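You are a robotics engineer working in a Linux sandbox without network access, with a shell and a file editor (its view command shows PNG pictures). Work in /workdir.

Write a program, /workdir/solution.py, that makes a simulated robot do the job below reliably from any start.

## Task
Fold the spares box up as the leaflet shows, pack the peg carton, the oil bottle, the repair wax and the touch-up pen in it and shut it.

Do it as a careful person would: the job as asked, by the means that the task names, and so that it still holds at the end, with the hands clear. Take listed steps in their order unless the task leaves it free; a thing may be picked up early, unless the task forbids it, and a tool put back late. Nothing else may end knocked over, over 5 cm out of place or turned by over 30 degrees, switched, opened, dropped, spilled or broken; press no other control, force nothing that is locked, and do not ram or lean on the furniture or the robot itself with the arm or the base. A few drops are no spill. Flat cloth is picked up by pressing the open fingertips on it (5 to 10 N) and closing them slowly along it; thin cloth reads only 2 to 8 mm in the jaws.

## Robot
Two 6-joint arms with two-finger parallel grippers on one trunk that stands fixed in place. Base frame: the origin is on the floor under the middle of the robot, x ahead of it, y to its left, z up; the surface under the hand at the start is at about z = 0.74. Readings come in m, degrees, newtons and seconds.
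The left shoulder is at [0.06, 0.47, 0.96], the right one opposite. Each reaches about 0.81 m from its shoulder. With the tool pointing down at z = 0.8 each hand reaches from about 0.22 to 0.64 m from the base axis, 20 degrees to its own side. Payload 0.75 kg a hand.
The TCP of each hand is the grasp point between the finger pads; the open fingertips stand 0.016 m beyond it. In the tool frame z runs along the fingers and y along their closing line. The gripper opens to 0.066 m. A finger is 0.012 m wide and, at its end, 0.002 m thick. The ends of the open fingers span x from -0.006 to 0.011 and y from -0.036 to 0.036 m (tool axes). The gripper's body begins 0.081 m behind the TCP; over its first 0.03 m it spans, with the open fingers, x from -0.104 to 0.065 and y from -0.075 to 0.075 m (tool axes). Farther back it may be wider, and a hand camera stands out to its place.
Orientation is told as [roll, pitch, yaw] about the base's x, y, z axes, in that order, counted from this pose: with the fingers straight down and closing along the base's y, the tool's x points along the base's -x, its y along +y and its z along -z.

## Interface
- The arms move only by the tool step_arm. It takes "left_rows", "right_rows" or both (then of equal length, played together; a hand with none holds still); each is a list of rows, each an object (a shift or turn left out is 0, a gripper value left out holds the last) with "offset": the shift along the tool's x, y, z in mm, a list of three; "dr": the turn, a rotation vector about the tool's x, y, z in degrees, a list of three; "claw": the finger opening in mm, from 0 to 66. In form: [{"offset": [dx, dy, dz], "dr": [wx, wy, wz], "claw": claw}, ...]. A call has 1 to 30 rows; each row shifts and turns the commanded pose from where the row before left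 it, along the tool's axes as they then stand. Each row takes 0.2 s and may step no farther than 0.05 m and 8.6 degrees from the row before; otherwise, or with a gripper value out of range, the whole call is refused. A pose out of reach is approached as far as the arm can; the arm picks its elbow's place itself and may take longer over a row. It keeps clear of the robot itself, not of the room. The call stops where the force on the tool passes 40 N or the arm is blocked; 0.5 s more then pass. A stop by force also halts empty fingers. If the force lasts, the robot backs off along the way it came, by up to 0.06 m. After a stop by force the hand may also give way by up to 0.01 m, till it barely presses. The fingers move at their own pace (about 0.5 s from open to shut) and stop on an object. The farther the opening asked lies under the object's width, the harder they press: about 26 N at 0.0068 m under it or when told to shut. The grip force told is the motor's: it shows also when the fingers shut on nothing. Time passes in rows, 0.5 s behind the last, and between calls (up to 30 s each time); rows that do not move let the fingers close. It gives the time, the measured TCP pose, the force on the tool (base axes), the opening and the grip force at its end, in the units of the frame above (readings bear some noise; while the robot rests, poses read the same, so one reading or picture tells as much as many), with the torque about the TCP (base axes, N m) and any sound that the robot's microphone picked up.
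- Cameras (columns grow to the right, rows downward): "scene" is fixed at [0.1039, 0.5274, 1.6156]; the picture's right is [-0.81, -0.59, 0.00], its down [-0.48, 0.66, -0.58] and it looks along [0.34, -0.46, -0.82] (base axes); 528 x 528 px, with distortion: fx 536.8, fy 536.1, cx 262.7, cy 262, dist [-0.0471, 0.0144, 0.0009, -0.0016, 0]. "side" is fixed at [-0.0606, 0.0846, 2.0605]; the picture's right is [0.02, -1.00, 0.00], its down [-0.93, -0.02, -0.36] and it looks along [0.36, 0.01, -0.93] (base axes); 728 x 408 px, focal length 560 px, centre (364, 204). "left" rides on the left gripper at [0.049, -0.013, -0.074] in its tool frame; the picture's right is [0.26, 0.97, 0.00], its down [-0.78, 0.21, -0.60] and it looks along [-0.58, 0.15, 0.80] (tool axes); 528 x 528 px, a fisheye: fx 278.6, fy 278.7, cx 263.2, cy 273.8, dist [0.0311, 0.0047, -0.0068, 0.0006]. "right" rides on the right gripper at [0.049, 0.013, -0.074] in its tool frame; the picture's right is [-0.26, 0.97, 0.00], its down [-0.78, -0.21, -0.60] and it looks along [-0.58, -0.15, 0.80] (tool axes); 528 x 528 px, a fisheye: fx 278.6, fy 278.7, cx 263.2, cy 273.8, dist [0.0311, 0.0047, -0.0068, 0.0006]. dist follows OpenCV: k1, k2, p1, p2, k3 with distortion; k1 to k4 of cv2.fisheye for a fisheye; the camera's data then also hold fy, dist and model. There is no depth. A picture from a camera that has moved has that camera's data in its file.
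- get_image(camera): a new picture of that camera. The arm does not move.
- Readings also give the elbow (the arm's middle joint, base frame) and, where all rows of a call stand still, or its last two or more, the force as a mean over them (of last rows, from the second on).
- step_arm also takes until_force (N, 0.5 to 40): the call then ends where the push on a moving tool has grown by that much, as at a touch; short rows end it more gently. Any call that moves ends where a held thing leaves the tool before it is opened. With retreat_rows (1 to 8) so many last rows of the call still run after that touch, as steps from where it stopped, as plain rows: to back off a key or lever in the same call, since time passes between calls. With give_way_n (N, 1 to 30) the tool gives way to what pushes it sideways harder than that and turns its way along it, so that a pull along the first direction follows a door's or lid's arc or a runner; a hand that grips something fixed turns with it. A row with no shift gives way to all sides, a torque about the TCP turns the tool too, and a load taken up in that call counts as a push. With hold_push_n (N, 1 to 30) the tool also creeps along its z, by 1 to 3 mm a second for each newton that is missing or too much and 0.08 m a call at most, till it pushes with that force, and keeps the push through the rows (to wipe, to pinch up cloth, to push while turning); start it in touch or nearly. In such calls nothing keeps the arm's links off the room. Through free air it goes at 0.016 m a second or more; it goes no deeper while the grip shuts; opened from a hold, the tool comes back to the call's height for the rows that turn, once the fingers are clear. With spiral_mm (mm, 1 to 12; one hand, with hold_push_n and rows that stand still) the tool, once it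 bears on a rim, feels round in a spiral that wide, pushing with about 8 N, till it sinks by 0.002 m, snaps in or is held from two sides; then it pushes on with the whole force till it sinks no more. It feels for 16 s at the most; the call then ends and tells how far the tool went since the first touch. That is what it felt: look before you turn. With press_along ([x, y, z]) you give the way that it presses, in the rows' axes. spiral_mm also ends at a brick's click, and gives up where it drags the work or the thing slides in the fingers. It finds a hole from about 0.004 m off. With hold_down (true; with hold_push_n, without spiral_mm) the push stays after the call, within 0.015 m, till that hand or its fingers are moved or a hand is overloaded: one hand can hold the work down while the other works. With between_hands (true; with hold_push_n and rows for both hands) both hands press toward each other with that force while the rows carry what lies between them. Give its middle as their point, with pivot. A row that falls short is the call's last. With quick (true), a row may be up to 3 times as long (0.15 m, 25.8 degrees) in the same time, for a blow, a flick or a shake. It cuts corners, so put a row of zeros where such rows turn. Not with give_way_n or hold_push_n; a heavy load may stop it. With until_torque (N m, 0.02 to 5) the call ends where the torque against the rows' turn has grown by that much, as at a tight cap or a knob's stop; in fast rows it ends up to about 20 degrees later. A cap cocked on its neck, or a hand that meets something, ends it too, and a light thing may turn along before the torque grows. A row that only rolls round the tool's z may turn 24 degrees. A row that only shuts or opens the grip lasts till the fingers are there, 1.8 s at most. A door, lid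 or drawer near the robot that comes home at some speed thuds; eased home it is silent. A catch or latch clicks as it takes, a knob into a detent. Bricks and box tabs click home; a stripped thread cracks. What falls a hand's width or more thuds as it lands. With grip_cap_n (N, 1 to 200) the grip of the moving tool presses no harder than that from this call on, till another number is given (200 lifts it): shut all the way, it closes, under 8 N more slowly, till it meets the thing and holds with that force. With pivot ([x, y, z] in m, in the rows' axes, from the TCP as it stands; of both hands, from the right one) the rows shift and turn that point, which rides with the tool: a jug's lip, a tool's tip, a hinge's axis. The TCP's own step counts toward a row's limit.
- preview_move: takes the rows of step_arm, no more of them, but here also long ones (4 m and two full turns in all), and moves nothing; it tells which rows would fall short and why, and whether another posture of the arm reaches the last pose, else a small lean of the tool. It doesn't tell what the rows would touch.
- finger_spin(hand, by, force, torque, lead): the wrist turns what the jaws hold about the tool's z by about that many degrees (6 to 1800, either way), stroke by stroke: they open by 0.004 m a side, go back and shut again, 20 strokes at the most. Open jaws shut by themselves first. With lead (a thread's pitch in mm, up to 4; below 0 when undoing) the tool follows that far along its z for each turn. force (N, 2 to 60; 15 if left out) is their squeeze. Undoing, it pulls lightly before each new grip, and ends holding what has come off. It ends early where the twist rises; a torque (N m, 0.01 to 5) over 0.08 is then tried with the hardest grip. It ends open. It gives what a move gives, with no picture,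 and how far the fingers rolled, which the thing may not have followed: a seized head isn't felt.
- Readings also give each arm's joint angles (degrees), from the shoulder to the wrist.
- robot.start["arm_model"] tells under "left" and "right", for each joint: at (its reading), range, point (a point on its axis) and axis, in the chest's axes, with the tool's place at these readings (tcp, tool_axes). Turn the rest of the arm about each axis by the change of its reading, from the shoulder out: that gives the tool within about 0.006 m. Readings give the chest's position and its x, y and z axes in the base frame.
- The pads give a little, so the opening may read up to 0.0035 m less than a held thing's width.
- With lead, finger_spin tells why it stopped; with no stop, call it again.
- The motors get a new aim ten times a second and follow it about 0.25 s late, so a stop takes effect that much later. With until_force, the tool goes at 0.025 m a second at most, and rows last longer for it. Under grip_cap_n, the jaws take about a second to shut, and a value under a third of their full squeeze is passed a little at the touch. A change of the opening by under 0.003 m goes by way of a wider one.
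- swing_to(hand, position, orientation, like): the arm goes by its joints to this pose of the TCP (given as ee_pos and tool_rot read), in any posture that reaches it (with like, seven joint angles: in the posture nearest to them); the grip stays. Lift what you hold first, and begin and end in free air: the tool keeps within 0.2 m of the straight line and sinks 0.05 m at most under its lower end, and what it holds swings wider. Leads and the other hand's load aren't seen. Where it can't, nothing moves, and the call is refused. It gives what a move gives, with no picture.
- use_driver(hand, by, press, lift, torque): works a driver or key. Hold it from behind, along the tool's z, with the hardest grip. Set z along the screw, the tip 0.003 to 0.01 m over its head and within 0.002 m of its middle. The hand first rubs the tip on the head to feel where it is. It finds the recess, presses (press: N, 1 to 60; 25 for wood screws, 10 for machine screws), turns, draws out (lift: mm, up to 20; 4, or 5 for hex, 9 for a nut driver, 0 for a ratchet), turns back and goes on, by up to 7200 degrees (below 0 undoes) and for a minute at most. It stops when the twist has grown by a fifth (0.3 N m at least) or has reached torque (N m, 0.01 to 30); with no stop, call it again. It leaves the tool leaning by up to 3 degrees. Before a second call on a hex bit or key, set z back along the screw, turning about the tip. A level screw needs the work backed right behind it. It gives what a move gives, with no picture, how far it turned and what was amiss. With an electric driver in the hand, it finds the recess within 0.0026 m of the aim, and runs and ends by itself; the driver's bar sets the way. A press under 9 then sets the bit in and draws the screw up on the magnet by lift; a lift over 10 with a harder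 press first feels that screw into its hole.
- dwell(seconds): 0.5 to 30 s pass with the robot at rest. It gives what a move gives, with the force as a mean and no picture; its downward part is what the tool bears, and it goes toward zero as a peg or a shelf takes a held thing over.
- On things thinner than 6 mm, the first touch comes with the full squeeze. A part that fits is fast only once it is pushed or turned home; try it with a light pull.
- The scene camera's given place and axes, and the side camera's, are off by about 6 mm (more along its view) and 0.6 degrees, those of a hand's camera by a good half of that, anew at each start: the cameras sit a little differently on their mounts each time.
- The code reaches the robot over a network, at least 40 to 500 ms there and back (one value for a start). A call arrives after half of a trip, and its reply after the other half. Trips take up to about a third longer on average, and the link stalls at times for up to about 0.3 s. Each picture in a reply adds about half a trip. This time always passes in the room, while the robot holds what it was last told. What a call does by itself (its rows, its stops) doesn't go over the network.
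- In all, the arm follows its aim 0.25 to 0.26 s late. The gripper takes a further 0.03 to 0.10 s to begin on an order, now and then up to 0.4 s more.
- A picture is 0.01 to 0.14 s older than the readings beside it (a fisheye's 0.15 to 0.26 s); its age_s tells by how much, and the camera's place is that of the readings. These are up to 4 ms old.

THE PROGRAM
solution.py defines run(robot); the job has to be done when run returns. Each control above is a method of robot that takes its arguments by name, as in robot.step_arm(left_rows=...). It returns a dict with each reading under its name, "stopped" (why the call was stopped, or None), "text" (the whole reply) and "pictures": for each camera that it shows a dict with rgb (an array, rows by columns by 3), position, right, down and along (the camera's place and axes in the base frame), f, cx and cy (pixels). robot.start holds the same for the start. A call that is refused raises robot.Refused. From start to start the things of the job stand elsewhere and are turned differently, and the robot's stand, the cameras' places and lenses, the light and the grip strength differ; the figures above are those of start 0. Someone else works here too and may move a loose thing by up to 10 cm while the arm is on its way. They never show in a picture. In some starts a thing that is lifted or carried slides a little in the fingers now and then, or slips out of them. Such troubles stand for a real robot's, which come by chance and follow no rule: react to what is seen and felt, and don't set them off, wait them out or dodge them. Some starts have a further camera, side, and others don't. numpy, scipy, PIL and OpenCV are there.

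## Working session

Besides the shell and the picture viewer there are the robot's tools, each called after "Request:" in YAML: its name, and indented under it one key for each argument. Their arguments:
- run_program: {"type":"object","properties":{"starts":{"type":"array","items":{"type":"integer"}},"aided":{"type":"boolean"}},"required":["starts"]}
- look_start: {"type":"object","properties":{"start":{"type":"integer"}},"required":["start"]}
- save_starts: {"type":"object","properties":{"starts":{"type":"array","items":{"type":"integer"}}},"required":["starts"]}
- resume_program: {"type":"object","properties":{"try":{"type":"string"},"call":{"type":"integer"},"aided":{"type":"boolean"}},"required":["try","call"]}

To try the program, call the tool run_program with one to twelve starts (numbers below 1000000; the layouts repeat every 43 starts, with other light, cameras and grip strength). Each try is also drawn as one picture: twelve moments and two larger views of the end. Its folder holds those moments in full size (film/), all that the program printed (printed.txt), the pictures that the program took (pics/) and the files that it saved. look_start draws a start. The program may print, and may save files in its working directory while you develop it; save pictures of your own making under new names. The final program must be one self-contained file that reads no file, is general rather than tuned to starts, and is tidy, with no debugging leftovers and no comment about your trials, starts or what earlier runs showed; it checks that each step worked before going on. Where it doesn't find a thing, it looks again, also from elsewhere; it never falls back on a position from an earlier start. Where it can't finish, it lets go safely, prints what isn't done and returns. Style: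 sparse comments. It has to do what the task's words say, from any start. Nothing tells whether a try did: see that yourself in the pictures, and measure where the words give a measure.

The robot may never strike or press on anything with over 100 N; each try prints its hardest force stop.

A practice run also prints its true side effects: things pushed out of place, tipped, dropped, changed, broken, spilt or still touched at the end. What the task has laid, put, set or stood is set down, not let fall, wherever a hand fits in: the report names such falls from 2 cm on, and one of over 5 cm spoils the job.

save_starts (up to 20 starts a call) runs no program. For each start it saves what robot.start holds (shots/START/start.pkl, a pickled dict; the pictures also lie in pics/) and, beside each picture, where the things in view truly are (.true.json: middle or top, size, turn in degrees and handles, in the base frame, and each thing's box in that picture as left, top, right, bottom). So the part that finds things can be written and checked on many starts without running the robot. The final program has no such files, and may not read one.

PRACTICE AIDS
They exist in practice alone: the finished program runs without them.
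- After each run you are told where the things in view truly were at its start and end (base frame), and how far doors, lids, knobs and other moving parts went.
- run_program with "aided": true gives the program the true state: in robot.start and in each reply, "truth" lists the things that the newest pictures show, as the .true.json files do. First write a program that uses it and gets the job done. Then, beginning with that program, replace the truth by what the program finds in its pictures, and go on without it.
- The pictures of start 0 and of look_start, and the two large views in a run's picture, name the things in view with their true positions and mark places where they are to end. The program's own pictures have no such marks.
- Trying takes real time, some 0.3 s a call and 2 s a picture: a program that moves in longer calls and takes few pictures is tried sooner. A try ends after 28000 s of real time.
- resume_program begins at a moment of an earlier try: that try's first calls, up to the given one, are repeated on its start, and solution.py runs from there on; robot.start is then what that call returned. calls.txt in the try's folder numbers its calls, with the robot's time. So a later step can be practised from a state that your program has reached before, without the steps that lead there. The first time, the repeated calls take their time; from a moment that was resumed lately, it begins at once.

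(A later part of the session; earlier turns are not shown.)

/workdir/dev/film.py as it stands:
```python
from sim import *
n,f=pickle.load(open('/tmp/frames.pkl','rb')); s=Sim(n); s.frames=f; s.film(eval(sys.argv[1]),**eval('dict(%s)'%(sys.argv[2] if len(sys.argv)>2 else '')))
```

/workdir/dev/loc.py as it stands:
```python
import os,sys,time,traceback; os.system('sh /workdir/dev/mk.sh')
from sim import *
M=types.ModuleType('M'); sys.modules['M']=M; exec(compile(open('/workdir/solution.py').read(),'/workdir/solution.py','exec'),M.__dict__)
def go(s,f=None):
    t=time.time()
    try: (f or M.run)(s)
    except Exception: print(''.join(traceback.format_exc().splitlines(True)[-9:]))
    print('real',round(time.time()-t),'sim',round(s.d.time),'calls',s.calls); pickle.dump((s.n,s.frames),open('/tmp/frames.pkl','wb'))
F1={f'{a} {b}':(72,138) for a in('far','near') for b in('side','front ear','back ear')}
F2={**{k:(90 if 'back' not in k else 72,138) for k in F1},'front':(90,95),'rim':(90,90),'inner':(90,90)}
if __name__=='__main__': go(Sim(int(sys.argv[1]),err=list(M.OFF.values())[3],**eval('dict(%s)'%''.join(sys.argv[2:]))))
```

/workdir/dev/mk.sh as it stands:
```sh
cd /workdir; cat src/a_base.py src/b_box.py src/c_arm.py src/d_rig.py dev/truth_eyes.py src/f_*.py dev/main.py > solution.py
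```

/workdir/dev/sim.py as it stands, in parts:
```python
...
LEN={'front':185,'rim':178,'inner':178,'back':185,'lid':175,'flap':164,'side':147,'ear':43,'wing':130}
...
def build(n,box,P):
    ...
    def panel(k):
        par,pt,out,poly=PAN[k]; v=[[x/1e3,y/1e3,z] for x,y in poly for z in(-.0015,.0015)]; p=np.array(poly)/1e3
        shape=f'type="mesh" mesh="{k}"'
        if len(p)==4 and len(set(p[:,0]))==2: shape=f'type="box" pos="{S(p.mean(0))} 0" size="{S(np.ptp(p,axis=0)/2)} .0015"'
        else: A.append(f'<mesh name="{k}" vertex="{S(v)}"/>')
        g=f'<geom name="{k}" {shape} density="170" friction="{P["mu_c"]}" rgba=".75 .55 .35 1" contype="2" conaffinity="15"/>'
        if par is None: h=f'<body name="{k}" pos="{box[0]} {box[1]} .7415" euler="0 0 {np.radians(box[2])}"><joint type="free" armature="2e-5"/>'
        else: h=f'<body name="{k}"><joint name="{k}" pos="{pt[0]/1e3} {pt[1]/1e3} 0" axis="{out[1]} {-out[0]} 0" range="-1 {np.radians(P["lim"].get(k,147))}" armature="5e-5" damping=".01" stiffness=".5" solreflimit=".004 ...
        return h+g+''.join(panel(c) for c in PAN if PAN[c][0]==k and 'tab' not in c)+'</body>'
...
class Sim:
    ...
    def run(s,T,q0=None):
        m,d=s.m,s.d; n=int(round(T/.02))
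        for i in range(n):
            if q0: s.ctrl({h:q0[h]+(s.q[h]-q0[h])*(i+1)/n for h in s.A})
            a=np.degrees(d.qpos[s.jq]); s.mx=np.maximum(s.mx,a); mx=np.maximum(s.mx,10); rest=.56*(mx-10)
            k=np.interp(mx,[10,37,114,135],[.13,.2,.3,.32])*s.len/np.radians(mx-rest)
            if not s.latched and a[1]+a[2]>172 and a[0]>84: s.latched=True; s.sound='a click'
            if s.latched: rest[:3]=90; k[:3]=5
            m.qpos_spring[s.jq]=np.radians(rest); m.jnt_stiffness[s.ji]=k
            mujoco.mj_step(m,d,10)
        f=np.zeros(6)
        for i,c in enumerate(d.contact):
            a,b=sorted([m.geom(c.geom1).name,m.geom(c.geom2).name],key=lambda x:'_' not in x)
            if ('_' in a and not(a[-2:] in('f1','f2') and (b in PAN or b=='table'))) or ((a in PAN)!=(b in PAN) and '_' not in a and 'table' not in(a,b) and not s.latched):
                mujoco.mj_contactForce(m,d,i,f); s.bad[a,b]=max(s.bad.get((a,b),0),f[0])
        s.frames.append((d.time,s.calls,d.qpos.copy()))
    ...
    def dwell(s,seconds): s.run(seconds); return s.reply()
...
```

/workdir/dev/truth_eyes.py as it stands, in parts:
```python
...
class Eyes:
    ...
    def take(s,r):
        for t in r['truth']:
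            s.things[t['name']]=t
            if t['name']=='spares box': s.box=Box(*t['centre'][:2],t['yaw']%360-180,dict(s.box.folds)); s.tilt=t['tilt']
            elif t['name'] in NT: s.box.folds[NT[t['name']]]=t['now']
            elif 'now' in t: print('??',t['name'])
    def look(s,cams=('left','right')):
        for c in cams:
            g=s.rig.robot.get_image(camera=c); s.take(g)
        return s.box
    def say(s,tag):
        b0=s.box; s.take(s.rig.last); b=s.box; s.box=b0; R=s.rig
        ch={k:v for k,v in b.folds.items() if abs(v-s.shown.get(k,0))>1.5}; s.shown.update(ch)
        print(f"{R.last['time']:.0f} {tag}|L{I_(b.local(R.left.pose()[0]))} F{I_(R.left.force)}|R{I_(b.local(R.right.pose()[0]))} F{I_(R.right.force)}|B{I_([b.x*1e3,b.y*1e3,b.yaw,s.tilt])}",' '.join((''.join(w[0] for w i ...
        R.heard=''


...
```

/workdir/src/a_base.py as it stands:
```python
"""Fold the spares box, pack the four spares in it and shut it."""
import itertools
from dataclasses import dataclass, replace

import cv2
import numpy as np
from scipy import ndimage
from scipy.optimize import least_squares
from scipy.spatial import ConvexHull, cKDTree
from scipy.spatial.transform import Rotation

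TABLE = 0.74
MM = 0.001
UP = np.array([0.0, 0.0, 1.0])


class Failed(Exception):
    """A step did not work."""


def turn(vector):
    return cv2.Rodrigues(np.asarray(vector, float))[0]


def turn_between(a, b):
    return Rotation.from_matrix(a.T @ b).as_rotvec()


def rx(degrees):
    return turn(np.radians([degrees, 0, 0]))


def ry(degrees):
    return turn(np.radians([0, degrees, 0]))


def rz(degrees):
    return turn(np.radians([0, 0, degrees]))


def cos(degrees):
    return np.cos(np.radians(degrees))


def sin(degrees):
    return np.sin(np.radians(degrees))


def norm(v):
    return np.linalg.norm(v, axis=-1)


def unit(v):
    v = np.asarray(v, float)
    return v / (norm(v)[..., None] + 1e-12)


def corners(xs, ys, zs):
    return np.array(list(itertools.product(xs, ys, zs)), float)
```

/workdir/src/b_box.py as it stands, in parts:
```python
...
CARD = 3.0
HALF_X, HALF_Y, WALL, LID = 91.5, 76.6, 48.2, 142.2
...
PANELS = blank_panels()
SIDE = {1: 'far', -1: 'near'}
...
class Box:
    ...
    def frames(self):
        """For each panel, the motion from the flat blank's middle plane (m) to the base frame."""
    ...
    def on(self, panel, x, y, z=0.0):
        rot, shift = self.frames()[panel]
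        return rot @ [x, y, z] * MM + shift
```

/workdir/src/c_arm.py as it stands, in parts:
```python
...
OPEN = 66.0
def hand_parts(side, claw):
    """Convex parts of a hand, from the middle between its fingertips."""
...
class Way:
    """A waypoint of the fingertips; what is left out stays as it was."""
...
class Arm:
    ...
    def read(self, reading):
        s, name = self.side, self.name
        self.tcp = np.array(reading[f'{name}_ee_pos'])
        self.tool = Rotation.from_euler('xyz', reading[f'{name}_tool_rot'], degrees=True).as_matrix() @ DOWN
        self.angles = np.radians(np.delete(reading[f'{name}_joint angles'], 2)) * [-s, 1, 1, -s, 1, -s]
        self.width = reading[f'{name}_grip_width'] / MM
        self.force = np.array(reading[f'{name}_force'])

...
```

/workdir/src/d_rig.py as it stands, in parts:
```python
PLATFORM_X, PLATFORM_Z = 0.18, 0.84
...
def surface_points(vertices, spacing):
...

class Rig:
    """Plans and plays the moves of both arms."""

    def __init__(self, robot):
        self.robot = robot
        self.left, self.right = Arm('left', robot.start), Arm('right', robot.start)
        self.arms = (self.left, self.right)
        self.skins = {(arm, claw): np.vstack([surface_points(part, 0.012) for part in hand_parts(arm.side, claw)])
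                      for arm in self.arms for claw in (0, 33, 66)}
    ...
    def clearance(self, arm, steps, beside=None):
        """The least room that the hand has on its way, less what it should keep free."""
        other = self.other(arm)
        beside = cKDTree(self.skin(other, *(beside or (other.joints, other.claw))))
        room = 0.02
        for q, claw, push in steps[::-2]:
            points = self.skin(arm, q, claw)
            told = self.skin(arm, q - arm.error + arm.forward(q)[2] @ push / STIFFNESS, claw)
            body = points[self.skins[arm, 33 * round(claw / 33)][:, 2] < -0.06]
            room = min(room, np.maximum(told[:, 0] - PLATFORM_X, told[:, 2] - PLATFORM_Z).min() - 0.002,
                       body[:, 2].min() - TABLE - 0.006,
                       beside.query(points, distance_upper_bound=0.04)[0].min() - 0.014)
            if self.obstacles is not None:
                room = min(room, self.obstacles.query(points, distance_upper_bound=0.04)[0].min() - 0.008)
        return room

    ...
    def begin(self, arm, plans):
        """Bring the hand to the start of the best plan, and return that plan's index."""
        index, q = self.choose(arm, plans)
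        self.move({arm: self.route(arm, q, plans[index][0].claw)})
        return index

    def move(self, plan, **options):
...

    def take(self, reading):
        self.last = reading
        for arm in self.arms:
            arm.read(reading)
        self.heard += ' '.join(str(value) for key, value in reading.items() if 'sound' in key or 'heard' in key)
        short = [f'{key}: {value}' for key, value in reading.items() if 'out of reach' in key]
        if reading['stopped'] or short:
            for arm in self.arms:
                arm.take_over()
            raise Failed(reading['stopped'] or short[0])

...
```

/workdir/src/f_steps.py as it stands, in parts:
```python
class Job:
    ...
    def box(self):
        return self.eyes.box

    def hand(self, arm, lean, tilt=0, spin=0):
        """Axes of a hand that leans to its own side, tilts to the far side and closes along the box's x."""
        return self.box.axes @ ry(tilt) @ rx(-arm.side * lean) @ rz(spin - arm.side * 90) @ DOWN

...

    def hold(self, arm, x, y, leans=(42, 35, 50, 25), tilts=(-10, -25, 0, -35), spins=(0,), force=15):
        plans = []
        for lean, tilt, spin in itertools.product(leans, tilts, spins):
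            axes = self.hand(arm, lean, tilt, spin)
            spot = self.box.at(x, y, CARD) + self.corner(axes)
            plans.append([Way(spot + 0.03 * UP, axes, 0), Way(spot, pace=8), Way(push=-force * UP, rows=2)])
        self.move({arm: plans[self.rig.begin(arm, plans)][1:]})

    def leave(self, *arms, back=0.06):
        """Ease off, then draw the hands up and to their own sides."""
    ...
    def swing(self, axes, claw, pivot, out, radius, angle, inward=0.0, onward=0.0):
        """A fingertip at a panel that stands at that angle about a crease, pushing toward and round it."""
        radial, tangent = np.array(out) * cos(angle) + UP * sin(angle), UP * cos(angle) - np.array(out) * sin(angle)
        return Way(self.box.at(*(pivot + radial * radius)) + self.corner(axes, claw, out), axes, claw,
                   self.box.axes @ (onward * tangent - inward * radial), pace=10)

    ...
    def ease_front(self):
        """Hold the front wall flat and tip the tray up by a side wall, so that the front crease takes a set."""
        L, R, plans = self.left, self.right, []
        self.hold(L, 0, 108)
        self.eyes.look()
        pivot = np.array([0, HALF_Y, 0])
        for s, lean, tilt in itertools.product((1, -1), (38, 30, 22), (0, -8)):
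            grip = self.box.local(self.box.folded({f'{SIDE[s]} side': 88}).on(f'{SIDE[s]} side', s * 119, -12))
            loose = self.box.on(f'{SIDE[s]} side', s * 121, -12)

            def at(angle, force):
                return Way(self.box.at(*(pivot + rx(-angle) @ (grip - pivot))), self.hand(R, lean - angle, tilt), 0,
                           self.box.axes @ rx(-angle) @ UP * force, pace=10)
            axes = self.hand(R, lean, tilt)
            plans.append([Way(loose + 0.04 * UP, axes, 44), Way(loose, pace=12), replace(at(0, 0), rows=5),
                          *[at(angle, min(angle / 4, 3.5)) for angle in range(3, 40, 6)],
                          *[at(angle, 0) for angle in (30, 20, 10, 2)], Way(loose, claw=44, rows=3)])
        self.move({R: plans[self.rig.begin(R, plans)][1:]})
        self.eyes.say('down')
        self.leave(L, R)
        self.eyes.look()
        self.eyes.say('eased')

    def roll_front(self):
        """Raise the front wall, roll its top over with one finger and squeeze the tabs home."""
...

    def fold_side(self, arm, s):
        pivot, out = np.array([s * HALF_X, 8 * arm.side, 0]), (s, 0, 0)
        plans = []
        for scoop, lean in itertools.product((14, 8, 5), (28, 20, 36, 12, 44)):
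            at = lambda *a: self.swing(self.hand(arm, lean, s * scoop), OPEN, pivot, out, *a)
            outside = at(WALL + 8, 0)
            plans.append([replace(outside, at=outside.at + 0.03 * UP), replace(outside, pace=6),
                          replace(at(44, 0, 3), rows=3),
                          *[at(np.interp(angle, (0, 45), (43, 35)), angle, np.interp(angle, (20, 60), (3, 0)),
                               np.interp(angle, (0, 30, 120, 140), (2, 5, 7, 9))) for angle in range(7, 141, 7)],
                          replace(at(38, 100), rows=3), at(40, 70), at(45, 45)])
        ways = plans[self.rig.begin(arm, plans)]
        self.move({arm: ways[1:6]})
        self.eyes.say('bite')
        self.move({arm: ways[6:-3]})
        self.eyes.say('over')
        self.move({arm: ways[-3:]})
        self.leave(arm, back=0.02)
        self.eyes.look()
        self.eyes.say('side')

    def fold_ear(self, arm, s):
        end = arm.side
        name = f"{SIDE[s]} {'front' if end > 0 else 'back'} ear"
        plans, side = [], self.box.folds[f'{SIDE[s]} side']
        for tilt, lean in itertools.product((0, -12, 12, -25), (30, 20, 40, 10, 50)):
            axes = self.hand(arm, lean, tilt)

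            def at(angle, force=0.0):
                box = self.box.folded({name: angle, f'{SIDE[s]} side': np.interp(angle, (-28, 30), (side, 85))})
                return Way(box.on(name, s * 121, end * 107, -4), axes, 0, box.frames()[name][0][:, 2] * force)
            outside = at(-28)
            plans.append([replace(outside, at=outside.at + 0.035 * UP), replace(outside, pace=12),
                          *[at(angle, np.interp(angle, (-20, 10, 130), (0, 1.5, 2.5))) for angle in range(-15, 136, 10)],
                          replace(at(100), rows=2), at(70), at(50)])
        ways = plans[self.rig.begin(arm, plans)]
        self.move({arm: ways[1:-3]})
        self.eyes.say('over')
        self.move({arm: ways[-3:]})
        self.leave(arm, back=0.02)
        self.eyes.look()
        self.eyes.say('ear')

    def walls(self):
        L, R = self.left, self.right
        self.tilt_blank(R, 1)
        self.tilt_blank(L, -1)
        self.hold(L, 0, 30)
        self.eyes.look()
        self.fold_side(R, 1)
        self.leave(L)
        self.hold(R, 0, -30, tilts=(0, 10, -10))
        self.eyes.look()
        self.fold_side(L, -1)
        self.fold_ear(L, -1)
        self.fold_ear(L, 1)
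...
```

```bash
cd /workdir; cut -c1-150 runs/022_start16/printed.txt | sed -n '8,24p'; sed -n '48,62p' runs/022_start16/calls.txt | tr '\n' ';'
```

```text
100 up|L-71,1,90 F-6,1,-1|R107,5,7 F6,0,16|B403,-110,-4,16 ns53 back4 fs16  
110 up|L-44,1,137 F-1,-5,1|R92,6,7 F6,-1,16|B416,-107,-6,37 ns45 back11 fs37  
116 tilted|L-113,47,106 F0,0,-1|R116,-53,108 F2,-1,0|B397,-105,-6,0 ns26 back0 fs11  
130 bite|L0,28,6 F0,0,17|R97,1,27 F3,-4,0|B398,-106,-6,0 fs36  
134 over|L1,28,7 F0,-1,18|R28,6,35 F7,3,5|B397,-106,-6,0 fbe-13 fs141 front0 ffe-13  
139 side|L1,28,7 F1,-1,17|R91,-19,108 F1,1,0|B397,-106,-6,0 fbe-2 fs75 ffe-2  
156 bite|L-86,8,21 F-4,-1,1|R-3,-24,7 F4,4,9|B398,-107,-7,0 ns48  
161 over|L-33,10,27 F-8,3,10|R-4,-25,7 F4,3,11|B401,-109,-7,0 nbe-18 ns143 nfe-18  
166 side|L-94,31,104 F1,-1,0|R-4,-25,7 F3,1,12|B401,-109,-7,0 nbe-4 ns75 nfe-4  
175 over|L-83,47,32 F1,-1,0|R-4,-25,7 F3,2,11|B401,-109,-8,0 ns63 nfe146  
180 ear|L-77,120,108 F1,-1,-1|R-4,-25,7 F3,2,10|B401,-109,-8,0 nfe76  
189 over|L77,52,37 F-2,4,1|R-4,-24,7 F2,0,12|B399,-109,-7,0 fs64 ffe134  
194 ear|L79,125,105 F3,-1,0|R-3,-24,7 F1,1,12|B399,-109,-7,0 ffe70  
212 over|L0,18,6 F2,-4,17|R77,-48,41 F-1,-1,0|B400,-111,-7,0 fbe134  
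216 ear|L0,18,6 F2,-4,17|R82,-113,110 F1,0,0|B400,-111,-7,0 fbe69  
226 over|L0,18,6 F1,-3,18|R-88,-48,41 F2,0,-1|B400,-111,-7,0 nbe147  
230 ear|L0,18,6 F0,-3,18|R-83,-112,114 F0,0,0|B400,-111,-7,0 nbe77  
48 117.0 s get_image;49 120.0 s step_arm;50 122.4 s step_arm;51 122.7 s get_image;52 123.1 s get_image;53 126.2 s step_arm;54 129.6 s step_arm;55 134.2 s step_arm;56 137.0 s step_arm;57 139.4 s step_arm;58 139.7 s get_image;59 140.1 s get_image;60 143.2 s step_arm;61 146.0 s step_arm;62 148.4 s step_arm;
```

```bash
cd /workdir; cp dev/main.py dev/main2.py; cat > dev/main.py <<'E'
def run(robot):
    j=Job(robot); L,R=j.left,j.right; j.eyes.look()
    s=1; arm=R
    pivot, out = np.array([s * HALF_X, 8 * arm.side, 0]), (s, 0, 0)
    at = lambda *a: j.swing(j.hand(arm, 28, 10), OPEN, pivot, out, *a)
    j.hold(L,-10,35); j.eyes.look()
    outside = at(WALL + 8, 0)
    ways=[replace(outside, at=outside.at + 0.03 * UP), replace(outside, pace=6), replace(at(44, 0, 3), rows=3),
          *[at(np.interp(angle, (0, 45), (43, 35)), angle, np.interp(angle, (20, 60), (3, 0)), np.interp(angle, (0, 30, 120, 140), (2, 5, 7, 9))) for angle in range(7, 141, 7)]]
    j.rig.begin(R,[ways]); j.move({R:ways[1:]})
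    for top,f,wait in ((140,9,0),(140,9,15),(150,12,0),(158,16,0),(165,22,0)):
        j.move({R:[at(35,120,0,7),at(35,135,0,9),replace(at(35,top,0,f),rows=3)]})
        if wait: j.rig.take(robot.dwell(seconds=wait))
        j.eyes.say(f'over {top}')
        j.move({R:[replace(at(38, 100), rows=3), at(40, 70), at(42, 55)]}); j.eyes.look(); j.eyes.say('rest')
        j.move({R:[at(38,80,0,2),at(36,100,0,5)]})
    j.move({R:[replace(at(38, 100), rows=3), at(40, 70), at(42, 55)]})
    j.leave(L,R); j.rig.take(robot.dwell(seconds=25)); j.eyes.look(); j.eyes.say('later')
E
sh dev/mk.sh
```

```text
(no output)
```

Request:
resume_program:
  try: "022_start16"
  call: 48
  aided: true

```text
start 16: the program ran to its end; ended at 224 s after 40 calls; force stops 0; side effects: none; picture: runs/025_start16/film.png
truly, at the start (base frame, m): spares box middle [0.39, -0.015, 0.741], turned 166.0 degrees; peg carton middle [0.272, 0.236, 0.753], turned 25.0 degrees; spares box inside top [0.39, -0.017, 0.743], turned 166.0 degrees; oil bottle middle [0.418, 0.223, 0.753], turned -143.0 degrees; repair wax middle [0.542, 0.26, 0.751], turned 44.0 degrees; touch-up pen middle [0.552, 0.176, 0.748], turned 179.0 degrees; screw-in leg middle [0.35, 0.325, 0.789], turned -90.0 degrees; screw-in leg middle [0.35, 0.412, 0.789], turned -90.0 degrees; screw-in leg middle [0.26, 0.325, 0.789], turned -90.0 degrees; screw-in leg middle [0.26, 0.412, 0.789], turned -90.0 degrees; orange locking pin middle [0.44, 0.365, 0.759], turned -90.0 degrees; orange locking pin middle [0.44, 0.415, 0.759], turned -90.0 degrees; orange locking pin middle [0.49, 0.365, 0.759], turned -90.0 degrees; orange locking pin middle [0.49, 0.415, 0.759], turned -90.0 degrees; spares box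 right back ear middle [0.254, -0.084, 0.741], turned to 0.0 degrees (shut 90.0, open 0.0); spares box right side middle [0.278, 0.013, 0.741], turned to 0.0 degrees (shut 90.0, open 0.0)
truly, at the end (base frame, m): spares box middle [0.395, -0.105, 0.741], turned 173.0 degrees; peg carton middle [0.272, 0.236, 0.753], turned 25.0 degrees; spares box inside top [0.394, -0.107, 0.743], turned 173.0 degrees; oil bottle middle [0.418, 0.223, 0.753], turned -143.0 degrees; repair wax middle [0.542, 0.26, 0.751], turned 44.0 degrees; touch-up pen middle [0.552, 0.176, 0.748], turned 179.0 degrees; spares box left back ear middle [0.491, -0.211, 0.766], turned to -39.1 degrees (shut 90.0, open 0.0); spares box left side middle [0.485, -0.116, 0.766], turned to 91.8 degrees (shut 90.0, open 0.0); spares box front wall middle [0.406, -0.005, 0.742], turned to 0.3 degrees (shut 90.0, open 0.0); spares box wall top middle [0.409, 0.022, 0.742], turned to -0.1 degrees (shut 90.0, open 0.0); spares box inner wall middle [0.413, 0.049, 0.742], turned to 0.1 degrees (shut 90.0, open 0.0); spares box right front ear middle [0.294, 0.01, 0.752], turned to 0.1 degrees (shut 90.0, open 0.0); spares box back wall middle [0.383, -0.205, 0.742], turned to 0.0 degrees (shut 90.0, open 0.0); spares box left front ear middle [0.514, -0.022, 0.766], turned to -39.1 degrees (shut 90.0, open 0.0); spares box leaflet middle [0.66, -0.207, 0.873], turned -90.0 degrees; spares box right side middle [0.282, -0.092, 0.752], turned to 26.1 degrees (shut 90.0, open 0.0)
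truly, parts that move: spares box right back ear turns from 90 (shut) to 0 (open) degrees: 0 at the start, 0 to 0.3 on the way, 0.3 at the end; spares box right side turns from 90 (shut) to 0 (open) degrees: 0 at the start, 0 to 53 on the way, 26.1 at the end; spares box back wall turns from 90 (shut) to 0 (open) degrees: -0 at the start, -0 to 12.6 on the way, 0 at the end; spares box left side turns from 90 (shut) to 0 (open) degrees: 0 at the start, 0 to 161.6 on the way, 91.8 at the end; spares box left back ear turns from 90 (shut) to 0 (open) degrees: 0 at the start, -78.9 to 0.3 on the way, -39.1 at the end; spares box lid turns from 90 (shut) to 0 (open) degrees: 0 at the start, 0 to 0 on the way, -0 at the end; spares box front wall turns from 90 (shut) to 0 (open) degrees: -0 at the start, -0 to 2.4 on the way, 0.3 at the end; spares box wall top turns from 90 (shut) to 0 (open) degrees: -0 at the start, -0.1 to -0 on the way, -0.1 at the end
137 over 140|L-10,31,7 F2,-2,14|R29,2,33 F5,1,8|B396,-105,-6,0 ns26 fbe-17 fs142 ffe-17  
140 rest|L-10,31,7 F1,-1,13|R86,-2,44 F1,0,1|B396,-105,-6,0 fbe-3 fs80 ffe-3  
161 over 140|L-10,31,7 F0,1,13|R29,4,33 F5,0,6|B395,-105,-7,0 fbe-18 fs142 ffe-18  
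164 rest|L-10,31,7 F1,-1,14|R86,-2,43 F0,0,0|B395,-105,-7,0 fbe-6 fs85 ffe-6  
169 over 150|L-10,31,7 F1,-1,13|R26,4,31 F6,1,11|B395,-105,-7,0 fbe-25 fs146 ffe-25  
172 rest|L-10,31,7 F1,1,14|R85,-3,44 F0,0,0|B395,-105,-7,0 fbe-10 fs86 ffe-10  
177 over 158|L-9,31,6 F1,0,12|R26,3,28 F3,-2,17|B394,-105,-7,0 fbe-40 fs151 ffe-40  
180 rest|L-9,31,7 F0,2,14|R86,-3,45 F0,0,0|B394,-105,-7,0 fbe-29 fs88 ffe-29  
186 over 165|L-9,31,6 F1,-3,13|R22,2,22 F2,-2,29|B394,-105,-7,0 fbe-79 fs162 ffe-79  
189 rest|L-9,31,7 F0,1,14|R85,-3,44 F0,1,0|B394,-105,-7,0 fbe-39 fs92 ffe-39  
223 later|L-17,90,113 F0,-1,0|R94,-63,113 F0,-1,0|B395,-105,-7,0
```

```bash
cd /workdir; python3 - <<'E'
s=open('src/f_steps.py').read()
s=s.replace("""(2, 5, 7, 9))) for angle in range(7, 141, 7)],""","""(2, 5, 7, 10))) for angle in range(5, 146, 7)],""")
s=s.replace("""        self.move({arm: ways[1:6]})
        self.eyes.say('bite')
        self.move({arm: ways[6:-3]})
        self.eyes.say('over')
""","""        self.move({arm: ways[1:-3]})
        self.rig.dwell(15)
        self.eyes.say('over')
""")
s=s.replace("box.on(name, s * 121, end * 107, -4)","box.on(name, s * 113, end * 109, -4)")
s=s.replace("""outside = at(-28)""","""outside = at(-34)""")
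s=s.replace("""        self.move({arm: ways[1:-3]})
        self.eyes.say('over')
        self.move({arm: ways[-3:]})
        self.leave(arm, back=0.02)
        self.eyes.look()
        self.eyes.say('ear')""","""        self.move({arm: ways[1:-3]})
        self.rig.dwell(4)
        self.eyes.say('over')
        self.move({arm: ways[-3:]})
        self.leave(arm, back=0.02)
        self.eyes.look()
        self.eyes.say('ear')

    def true_up(self, s):
        \"\"\"Pinch a side wall upright.\"\"\"
        R, plans = self.right, []
        spot = self.box.on(f'{SIDE[s]} side', s * 116, -10)
        for lean in (15, 25, 5, 35):
            axes = self.hand(R, lean, -4 * s)
            plans.append([Way(spot + 0.045 * UP, axes, 40), Way(spot, pace=12), Way(claw=0, rows=7), Way(claw=40, rows=3)])
        self.move({R: plans[self.rig.begin(R, plans)][1:]})
        self.leave(R, back=0)
        self.eyes.look()
        self.eyes.say('true')""")
s=s.replace("(38, 30, 22), (0, -8))","(38, 30, 22), (-4, -8))")
open('src/f_steps.py','w').write(s)
s=open('src/d_rig.py').read()
s=s.replace("""    def take(self, reading):""","""    def dwell(self, seconds):
        self.take(self.robot.dwell(seconds=seconds))

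    def take(self, reading):""")
open('src/d_rig.py','w').write(s)
s=open('dev/sim.py').read()
s=s.replace('armature="5e-5" damping=".01" stiffness=".5"','armature="5e-5" damping=".01" frictionloss="{.03*LEN[k.split()[-1]]/147}" solimpfriction=".999 .999 .001" stiffness=".5"').replace('.get(k,147)','.get(k,165)').replace("[.13,.2,.3,.32]","[.10,.17,.27,.29]").replace("rest=.56*(mx-10)","rest=.57*(mx-10)")
open('dev/sim.py','w').write(s)
E
cat > dev/main.py <<'E'
def run(robot):
    self=j=Job(robot); j.eyes.look(); L,R=j.left,j.right
    if 1:
        self.hold(L, 0, 30)
        self.eyes.look()
        self.fold_side(R, 1)
        self.leave(L)
        self.hold(R, 0, -30, tilts=(0, 10, -10))
        self.eyes.look()
        self.fold_side(L, -1)
        self.fold_ear(L, -1)
        self.fold_ear(L, 1)
        self.leave(R)
        self.hold(L, 0, 20, leans=(35, 42, 25), tilts=(0, -10, -20))
        self.eyes.look()
        self.fold_ear(R, 1)
        self.fold_ear(R, -1)
        self.leave(L)
    j.true_up(-1)
    j.ease_front()
    if j.box.folds['front']<3: return
    j.hold(R,0,-25,leans=(38,32),tilts=(0,10,-10),spins=(-90,90)); j.eyes.look()
    j.roll_front(); j.leave(R); j.eyes.look(); j.eyes.say('end')
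E
python3 dev/loc.py 16 "box=(.399,-.109,-7),folds={'near side':(26,53),'far side':(11,30)}" | cut -c1-150 | grep -v 'over\|roll'
```

```text
44 side|L0,25,7 F-1,0,16|R97,-22,109 F2,1,-2|B396,-110,-7,0 fs75  
83 side|L-97,24,109 F1,-4,-2|R-1,-26,7 F1,0,15|B400,-111,-7,0 ns78 nfe-2 nbe-3  
100 ear|L-70,119,109 F1,-2,-2|R-2,-26,7 F0,0,15|B400,-111,-7,0 nfe80  
116 ear|L84,118,109 F2,-3,-2|R-2,-26,7 F0,-1,16|B398,-111,-7,0 fs76 ffe10  
142 ear|L-1,15,6 F-1,1,16|R72,-119,109 F1,1,-2|B398,-111,-7,0 ffe8 fbe77  
159 ear|L-1,15,6 F-1,1,16|R-66,-119,109 F1,2,-3|B399,-111,-7,0 nbe79  
171 true|L-8,76,109 F1,-1,-1|R-94,-10,109 F0,1,-2|B397,-112,-8,0 fbe75  
187 down|L0,105,7 F-1,2,16|R100,-14,29 F0,0,0|B399,-112,-7,0 rim6 inner2 fs76 ns76 nfe75 nbe77  
190 eased|L-7,164,109 F2,-3,-2|R107,-74,110 F0,0,0|B399,-112,-7,0   
real 17 sim 190 calls 43
```

```bash
cd /workdir/dev; python3 film.py "[103,104,105,105.6,106.2,107]" "size=250,span=.25,at=(.07,.07,.04),views=((-25,35),(0,89))"
```

```text
(no output)
```

View /workdir/v/a.png

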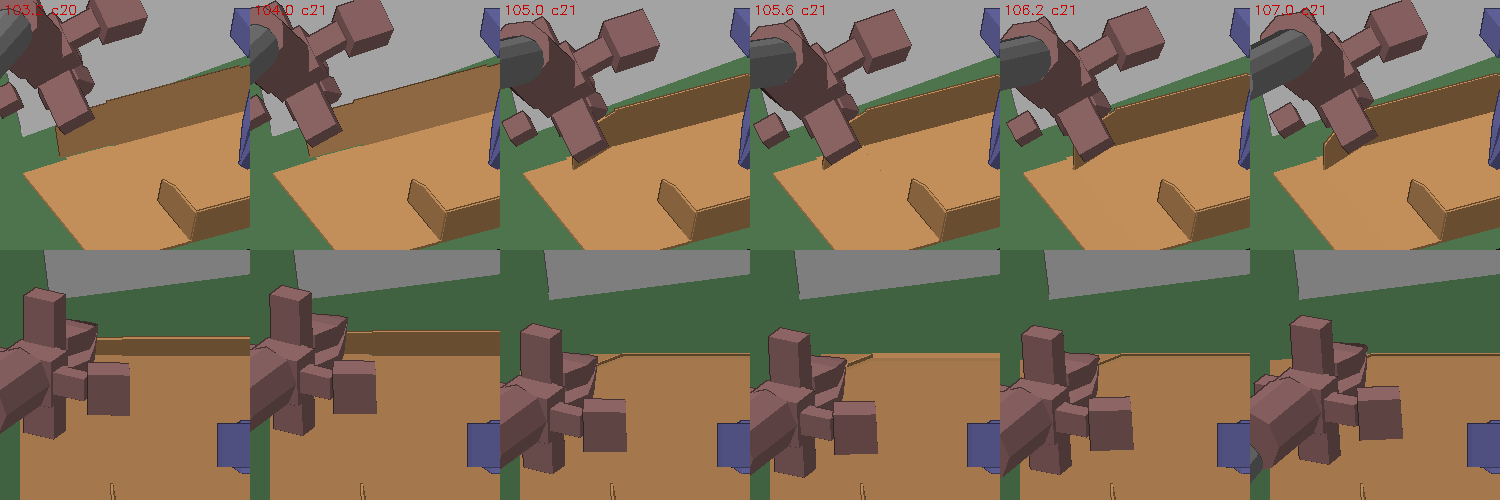

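```bash
cd /workdir; python3 - <<'E'
s=open('src/f_steps.py').read()
s=s.replace("""    def hold(self""","""    def touch(self, axes, box, panel, x, y, force=0.0, claw=0):
        \"\"\"Shut fingers at the outside of a panel, their tips over the given point of it.\"\"\"
        rot = box.frames()[panel][0]
        points = FINGERS @ axes.T @ rot / MM + [x, y, 0]
        sides = ConvexHull(PANELS[panel][3]).equations
        over = np.all(points[:, :2] @ sides[:, :2].T + sides[:, 2] < 1, axis=1)
        return Way(box.on(panel, x, y, -CARD / 2 - points[over, 2].max()), axes, claw, rot[:, 2] * force)

    def hold(self""",1)
s=s.replace("return Way(box.on(name, s * 113, end * 109, -4), axes, 0, box.frames()[name][0][:, 2] * force)","return self.touch(axes, box, name, s * 119, end * 106, force)")
s=s.replace("outside = at(-34)","outside = at(-26)").replace("(-28, 30), (side, 85)","(-20, 30), (side, 87)").replace("range(-15, 136, 10)","range(-15, 126, 10)")
open('src/f_steps.py','w').write(s)
s=open('src/d_rig.py').read()
s=s.replace("""class Rig:""","""FINGERS = np.vstack([surface_points(part, 0.003) for part in hand_parts(1, 0)[:2]])


class Rig:""")
open('src/d_rig.py','w').write(s)
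E
python3 dev/loc.py 16 "box=(.399,-.109,-7),folds={'near side':(26,53),'far side':(11,30)}" | cut -c1-150 | grep -v 'roll'
```

```text
38 over|L0,25,7 F-1,1,16|R39,-3,30 F8,0,10|B397,-109,-7,0 fs132 ffe-3 fbe-3 ns24  
44 side|L0,25,7 F-1,0,16|R97,-22,109 F2,1,-2|B396,-110,-7,0 fs75  
78 over|L-42,1,28 F-9,6,12|R-1,-26,7 F1,0,15|B400,-111,-7,0 fs71 ffe-1 fbe-1 ns132 nfe-5 nbe-5  
83 side|L-97,24,109 F1,-4,-2|R-1,-26,7 F1,0,15|B400,-111,-7,0 ns78 nfe-2 nbe-3  
95 over|L-65,62,29 F0,4,1|R-2,-26,7 F0,0,15|B400,-111,-7,0 nfe122  
99 ear|L-76,122,109 F1,-2,-2|R-2,-26,7 F0,0,15|B400,-111,-7,0 nfe71  
why 0 unreach0
why 1 unreach0
why 2 unreach0
why 3 unreach0
why 4 unreach0
why 5 unreach0
why 6 unreach0
why 7 unreach0
why 8 unreach0
why 9 unreach0
why 10 unreach0
why 11 unreach0
  File "/workdir/solution.py", line 380, in begin
    index, q = self.choose(arm, plans)
               ~~~~~~~~~~~^^^^^^^^^^^^
  File "/workdir/solution.py", line 456, in _why
    try: return _choose(self,arm,plans,*a,**k)
                ~~~~~~~^^^^^^^^^^^^^^^^^^^^^^^
  File "/workdir/solution.py", line 352, in choose
    raise Failed(f'the {arm.name} hand has no free way')
M.Failed: the left hand has no free way

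real 9 sim 100 calls 19
```

```bash
cd /workdir; python3 - <<'E'
s=open('src/f_steps.py').read()
s=s.replace("for tilt, lean in itertools.product((0, -12, 12, -25), (30, 20, 40, 10, 50)):","for tilt, lean in itertools.product((0, -10), (20, 30, 10, 40) if end < 0 else (0, 8, 16, 24, 32)):")
s=s.replace("""    def fold_ear(self, arm, s):
        end = arm.side
""","""    def fold_ear(self, s, end):
        arm = self.right
""").replace("range(-15, 126, 10)","range(-15, 136, 10)")
s=s.replace("(2, 5, 7, 10))) for angle in range(5, 146, 7)]","(2, 6, 9, 13))) for angle in range(5, 146, 7)]")
open('src/f_steps.py','w').write(s)
E
cat > dev/main.py <<'E'
def run(robot):
    self=j=Job(robot); j.eyes.look(); L,R=j.left,j.right
    if 1:
        self.hold(L, 0, 30)
        self.eyes.look()
        self.fold_side(R, 1)
        self.fold_side(R, -1)
        self.fold_ear(-1, -1)
        self.fold_ear(1, -1)
        self.leave(L)
        self.hold(L, -10, 155, leans=(45, 38, 30))
        self.eyes.look()
        self.fold_ear(1, 1)
        self.fold_ear(-1, 1)
        self.leave(L)
    j.true_up(-1)
    j.ease_front()
    if j.box.folds['front']<3: return
    j.hold(R,0,-25,leans=(38,32),tilts=(0,10,-10),spins=(-90,90)); j.eyes.look()
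    j.roll_front(); j.leave(R); j.eyes.look(); j.eyes.say('end')
E
python3 dev/loc.py 16 "box=(.399,-.109,-7),folds={'near side':(26,53),'far side':(11,30)}" | cut -c1-150 | grep -v 'roll\|over'
```

```text
44 side|L0,25,7 F-1,1,16|R97,-22,109 F2,1,-2|B396,-109,-7,0 fs78 ffe-2 fbe-2  
78 side|L-3,27,7 F0,0,15|R-96,-23,109 F2,3,-4|B404,-109,-6,0 ffe-1 fbe-1 ns77 nfe-2 nbe-2  
95 ear|L-3,25,7 F0,1,16|R-74,-129,109 F1,2,-3|B407,-105,-7,0 ns77 nbe72  
116 ear|L-4,24,7 F0,1,16|R79,-124,109 F1,1,-2|B407,-105,-7,0 fs78 fbe72 nbe70  
142 ear|L-10,155,7 F-1,-1,15|R99,115,109 F2,1,-1|B385,-110,-14,0 fs78 ffe59  
158 ear|L-10,158,7 F-1,-1,15|R-82,112,109 F2,3,-2|B390,-115,-11,0 ns77 nfe45  
171 true|L-23,218,109 F1,-1,-1|R-94,-10,109 F0,1,-2|B389,-116,-12,0 fs74 ffe57 fbe69  
186 down|L-1,103,7 F-1,1,16|R98,-14,30 F0,0,0|B391,-116,-11,1 rim2 back-2 fs79 ns72 nfe48  
189 eased|L-12,162,109 F2,-3,-2|R110,-73,109 F2,2,-2|B391,-116,-11,0 front3  
223 squeeze 8.5|L-5,74,22 F0,0,2|R0,-23,4 F0,-1,17|B393,-118,-12,0   
224 open|L-5,74,22 F0,0,2|R0,-23,4 F0,-1,17|B393,-118,-12,0   
230 end|L-5,74,109 F0,0,0|R13,-81,109 F2,2,-3|B393,-118,-12,0 fbe67  
real 20 sim 231 calls 56
```

```bash
cd /workdir; sed -i "s/self.touch(axes, box, name, s \* 119, end \* 106, force)/self.touch(axes, box, name, s * 117, end * 108, force)/; s/(-20, 10, 130), (0, 1.5, 2.5))) for angle in range(-15, 136, 10)/(-20, 10, 130), (0, 1.5, 3))) for angle in range(-15, 146, 10)/" src/f_steps.py; python3 dev/loc.py 16 "box=(.399,-.109,-7),folds={'near side':(26,53),'far side':(11,30)}" | cut -c1-150 | grep  'over\|eased\|end\|SIM'
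```

```text
38 over|L0,25,7 F-1,1,16|R38,-3,29 F9,0,12|B396,-109,-7,0 fs135 ffe-5 fbe-6 ns24  
73 over|L-3,27,7 F0,0,15|R-41,-4,28 F-11,-3,15|B404,-109,-6,0 fs74 ns134 nfe-5 nbe-5  
   SIM call 14 right platform
91 over|L-3,26,7 F0,0,15|R-70,-50,28 F0,-3,1|B404,-109,-6,0 ns73 nbe138  
111 over|L-3,26,7 F0,1,16|R74,-61,32 F-2,-4,3|B404,-108,-6,0 fs76 fbe135 nfe-1  
136 over|L-11,154,7 F-1,-1,15|R77,75,38 F2,6,2|B384,-113,-12,0 fs79 ffe126 fbe77  
154 over|L-11,157,7 F-1,-1,15|R-68,79,38 F2,7,4|B389,-118,-9,0 fs75 ns86 nfe133 nbe76  
189 eased|L-10,163,109 F2,-3,-2|R107,-74,110 F0,0,0|B391,-119,-9,0 front8  
230 end|L-3,74,110 F0,0,0|R11,-83,109 F2,2,-3|B392,-120,-10,0   
```

Request:
resume_program:
  try: "022_start16"
  call: 48
  aided: true

```text
start 16: the program crashed; ended at 163 s after 15 calls; force stops 0; side effects: spares is still touched; picture: runs/026_start16/film.png
truly, at the start (base frame, m): spares box middle [0.39, -0.015, 0.741], turned 166.0 degrees; peg carton middle [0.272, 0.236, 0.753], turned 25.0 degrees; spares box inside top [0.39, -0.017, 0.743], turned 166.0 degrees; oil bottle middle [0.418, 0.223, 0.753], turned -143.0 degrees; repair wax middle [0.542, 0.26, 0.751], turned 44.0 degrees; touch-up pen middle [0.552, 0.176, 0.748], turned 179.0 degrees; screw-in leg middle [0.35, 0.325, 0.789], turned -90.0 degrees; screw-in leg middle [0.35, 0.412, 0.789], turned -90.0 degrees; screw-in leg middle [0.26, 0.325, 0.789], turned -90.0 degrees; screw-in leg middle [0.26, 0.412, 0.789], turned -90.0 degrees; orange locking pin middle [0.44, 0.365, 0.759], turned -90.0 degrees; orange locking pin middle [0.44, 0.415, 0.759], turned -90.0 degrees; orange locking pin middle [0.49, 0.365, 0.759], turned -90.0 degrees;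 orange locking pin middle [0.49, 0.415, 0.759], turned -90.0 degrees; spares box right back ear middle [0.254, -0.084, 0.741], turned to 0.0 degrees (shut 90.0, open 0.0); spares box right side middle [0.278, 0.013, 0.741], turned to 0.0 degrees (shut 90.0, open 0.0)
truly, at the end (base frame, m): spares box middle [0.396, -0.105, 0.741], turned 174.0 degrees; peg carton middle [0.272, 0.236, 0.753], turned 25.0 degrees; spares box inside top [0.396, -0.106, 0.743], turned 174.0 degrees; oil bottle middle [0.418, 0.223, 0.753], turned -143.0 degrees; repair wax middle [0.542, 0.26, 0.751], turned 44.0 degrees; touch-up pen middle [0.552, 0.176, 0.748], turned 179.0 degrees; spares box front wall middle [0.407, -0.004, 0.742], turned to 0.3 degrees (shut 90.0, open 0.0); spares box wall top middle [0.41, 0.023, 0.742], turned to -0.1 degrees (shut 90.0, open 0.0); spares box left side middle [0.485, -0.114, 0.766], turned to 93.1 degrees (shut 90.0, open 0.0); spares box right side middle [0.283, -0.092, 0.752], turned to 26.1 degrees (shut 90.0, open 0.0); spares box inner wall middle [0.413, 0.05, 0.742], turned to 0.1 degrees (shut 90.0, open 0.0); spares box left front ear middle [0.512, -0.019, 0.766], turned to -34.5 degrees (shut 90.0, open 0.0); spares box right front ear middle [0.295, 0.01, 0.752], turned to 0.2 degrees (shut 90.0, open 0.0); spares box back wall middle [0.385, -0.205, 0.741], turned to 0.0 degrees (shut 90.0, open 0.0); spares box left back ear middle [0.49, -0.211, 0.766], turned to -34.5 degrees (shut 90.0, open 0.0); spares box right back ear middle [0.273, -0.192, 0.752], turned to 0.3 degrees (shut 90.0, open 0.0)
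truly, parts that move: spares box right back ear turns from 90 (shut) to 0 (open) degrees: 0 at the start, 0 to 0.3 on the way, 0.3 at the end; spares box right side turns from 90 (shut) to 0 (open) degrees: 0 at the start, 0 to 26.2 on the way, 26.1 at the end; spares box left back ear turns from 90 (shut) to 0 (open) degrees: 0.3 at the start, -64.9 to 0.3 on the way, -34.5 at the end; spares box right front ear turns from 90 (shut) to 0 (open) degrees: 0.2 at the start, 0.2 to 0.2 on the way, 0.2 at the end; spares box left side turns from 90 (shut) to 0 (open) degrees: 11.1 at the start, 11.1 to 156.6 on the way, 93.1 at the end; spares box back wall turns from 90 (shut) to 0 (open) degrees: 0 at the start, 0 to 0.1 on the way, 0 at the end; spares box front wall turns from 90 (shut) to 0 (open) degrees: 0.9 at the start, 0.3 to 0.9 on the way, 0.3 at the end; spares box left lid wing turns from 90 (shut) to 0 (open) degrees: 1.4 at the start, 1.4 to 1.4 on the way, 1.4 at the end
151 over|L0,27,7 F0,0,14|R17,7,25 F5,2,5|B396,-105,-6,0 ns26 fbe-65 fs157 ffe-65  
157 side|L0,27,7 F1,-1,14|R96,-22,111 F1,2,1|B396,-105,-6,0 fbe-34 fs93 ffe-34  
Traceback (most recent call last):
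  File "solution.py", line 724, in run
    self.fold_side(R, -1)
    ~~~~~~~~~~~~~~^^^^^^^
  File "solution.py", line 653, in fold_side
    ways = plans[self.rig.begin(arm, plans)]
                 ~~~~~~~~~~~~~~^^^^^^^^^^^^
  File "solution.py", line 381, in begin
    self.move({arm: self.route(arm, q, plans[index][0].claw)})
    ~~~~~~~~~^^^^^^^^^^^^^^^^^^^^^^^^^^^^^^^^^^^^^^^^^^^^^^^^^
  File "solution.py", line 392, in move
    self.take(self.robot.step_arm(**rows, **options))
    ~~~~~~~~~^^^^^^^^^^^^^^^^^^^^^^^^^^^^^^^^^^^^^^^^
  File "solution.py", line 406, in take
    raise Failed(reading['stopped'] or short[0])
<run_path>.Failed: right hand out of reach, approached as far as the arm can: row 17 (row 17: the arm can't take that pose from this posture; short by 0.021 m and 4.0 degrees)
```

```bash
cd /workdir; python3 - <<'E'
s=open('src/f_steps.py').read()
a=s.index('    def fold_side'); b=s.index('    def fold_ear')
new='''    def fold_side(self, s):
        R, plans = self.right, []
        pivot, out = np.array([s * HALF_X, -8, 0]), (s, 0, 0)
        rest = self.box.folds[f'{SIDE[s]} side']
        first = max(rest - 18, 0)
        for scoop, lean in itertools.product((14, 8, 4) + (0, -5) * (rest > 18), (28, 20, 36, 12, 44)):
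            at = lambda *a: self.swing(self.hand(R, lean, s * scoop), OPEN, pivot, out, *a)
            outside = at(WALL * cos(rest) + 9, first)
            plans.append([replace(outside, at=outside.at + 0.035 * UP), replace(outside, pace=6),
                          replace(at(44, first, 3), rows=3),
                          *[at(np.interp(angle, (0, 45), (43, 35)), angle, np.interp(angle, (20, 60), (3, 0)),
                               np.interp(angle, (0, 30, 120, 140), (2, 5, 7, 9)))
                            for angle in np.linspace(first + 7, 141, 19)],
                          replace(at(38, 100), rows=3), at(40, 70), at(45, 50)])
        ways = plans[self.rig.begin(R, plans)]
        self.move({R: ways[1:-3]})
        self.rig.dwell(15)
        self.eyes.say('over')
        self.move({R: ways[-3:]})
        self.leave(R, back=0.02)
        self.eyes.look()
        self.eyes.say('side')

'''
open('src/f_steps.py','w').write(s[:a]+new+s[b:])
s=open('src/d_rig.py').read()
s=s.replace("told[:, 2] - PLATFORM_Z).min() - 0.002,","told[:, 2] - PLATFORM_Z).min() - 0.006,")
open('src/d_rig.py','w').write(s)
E
sed -i 's/fold_side(R, /fold_side(/' dev/main.py; python3 dev/loc.py 16 "box=(.396,-.105,-6),folds={'near side':(26,53),'far side':(11,30)}" | cut -c1-150 | grep  'side\|eased\|end\|SIM\|Err\|Fail'
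```

```text
    self.fold_side(1)
  File "/workdir/solution.py", line 647, in fold_side
TypeError: can't multiply sequence by non-int of type 'numpy.bool'
```

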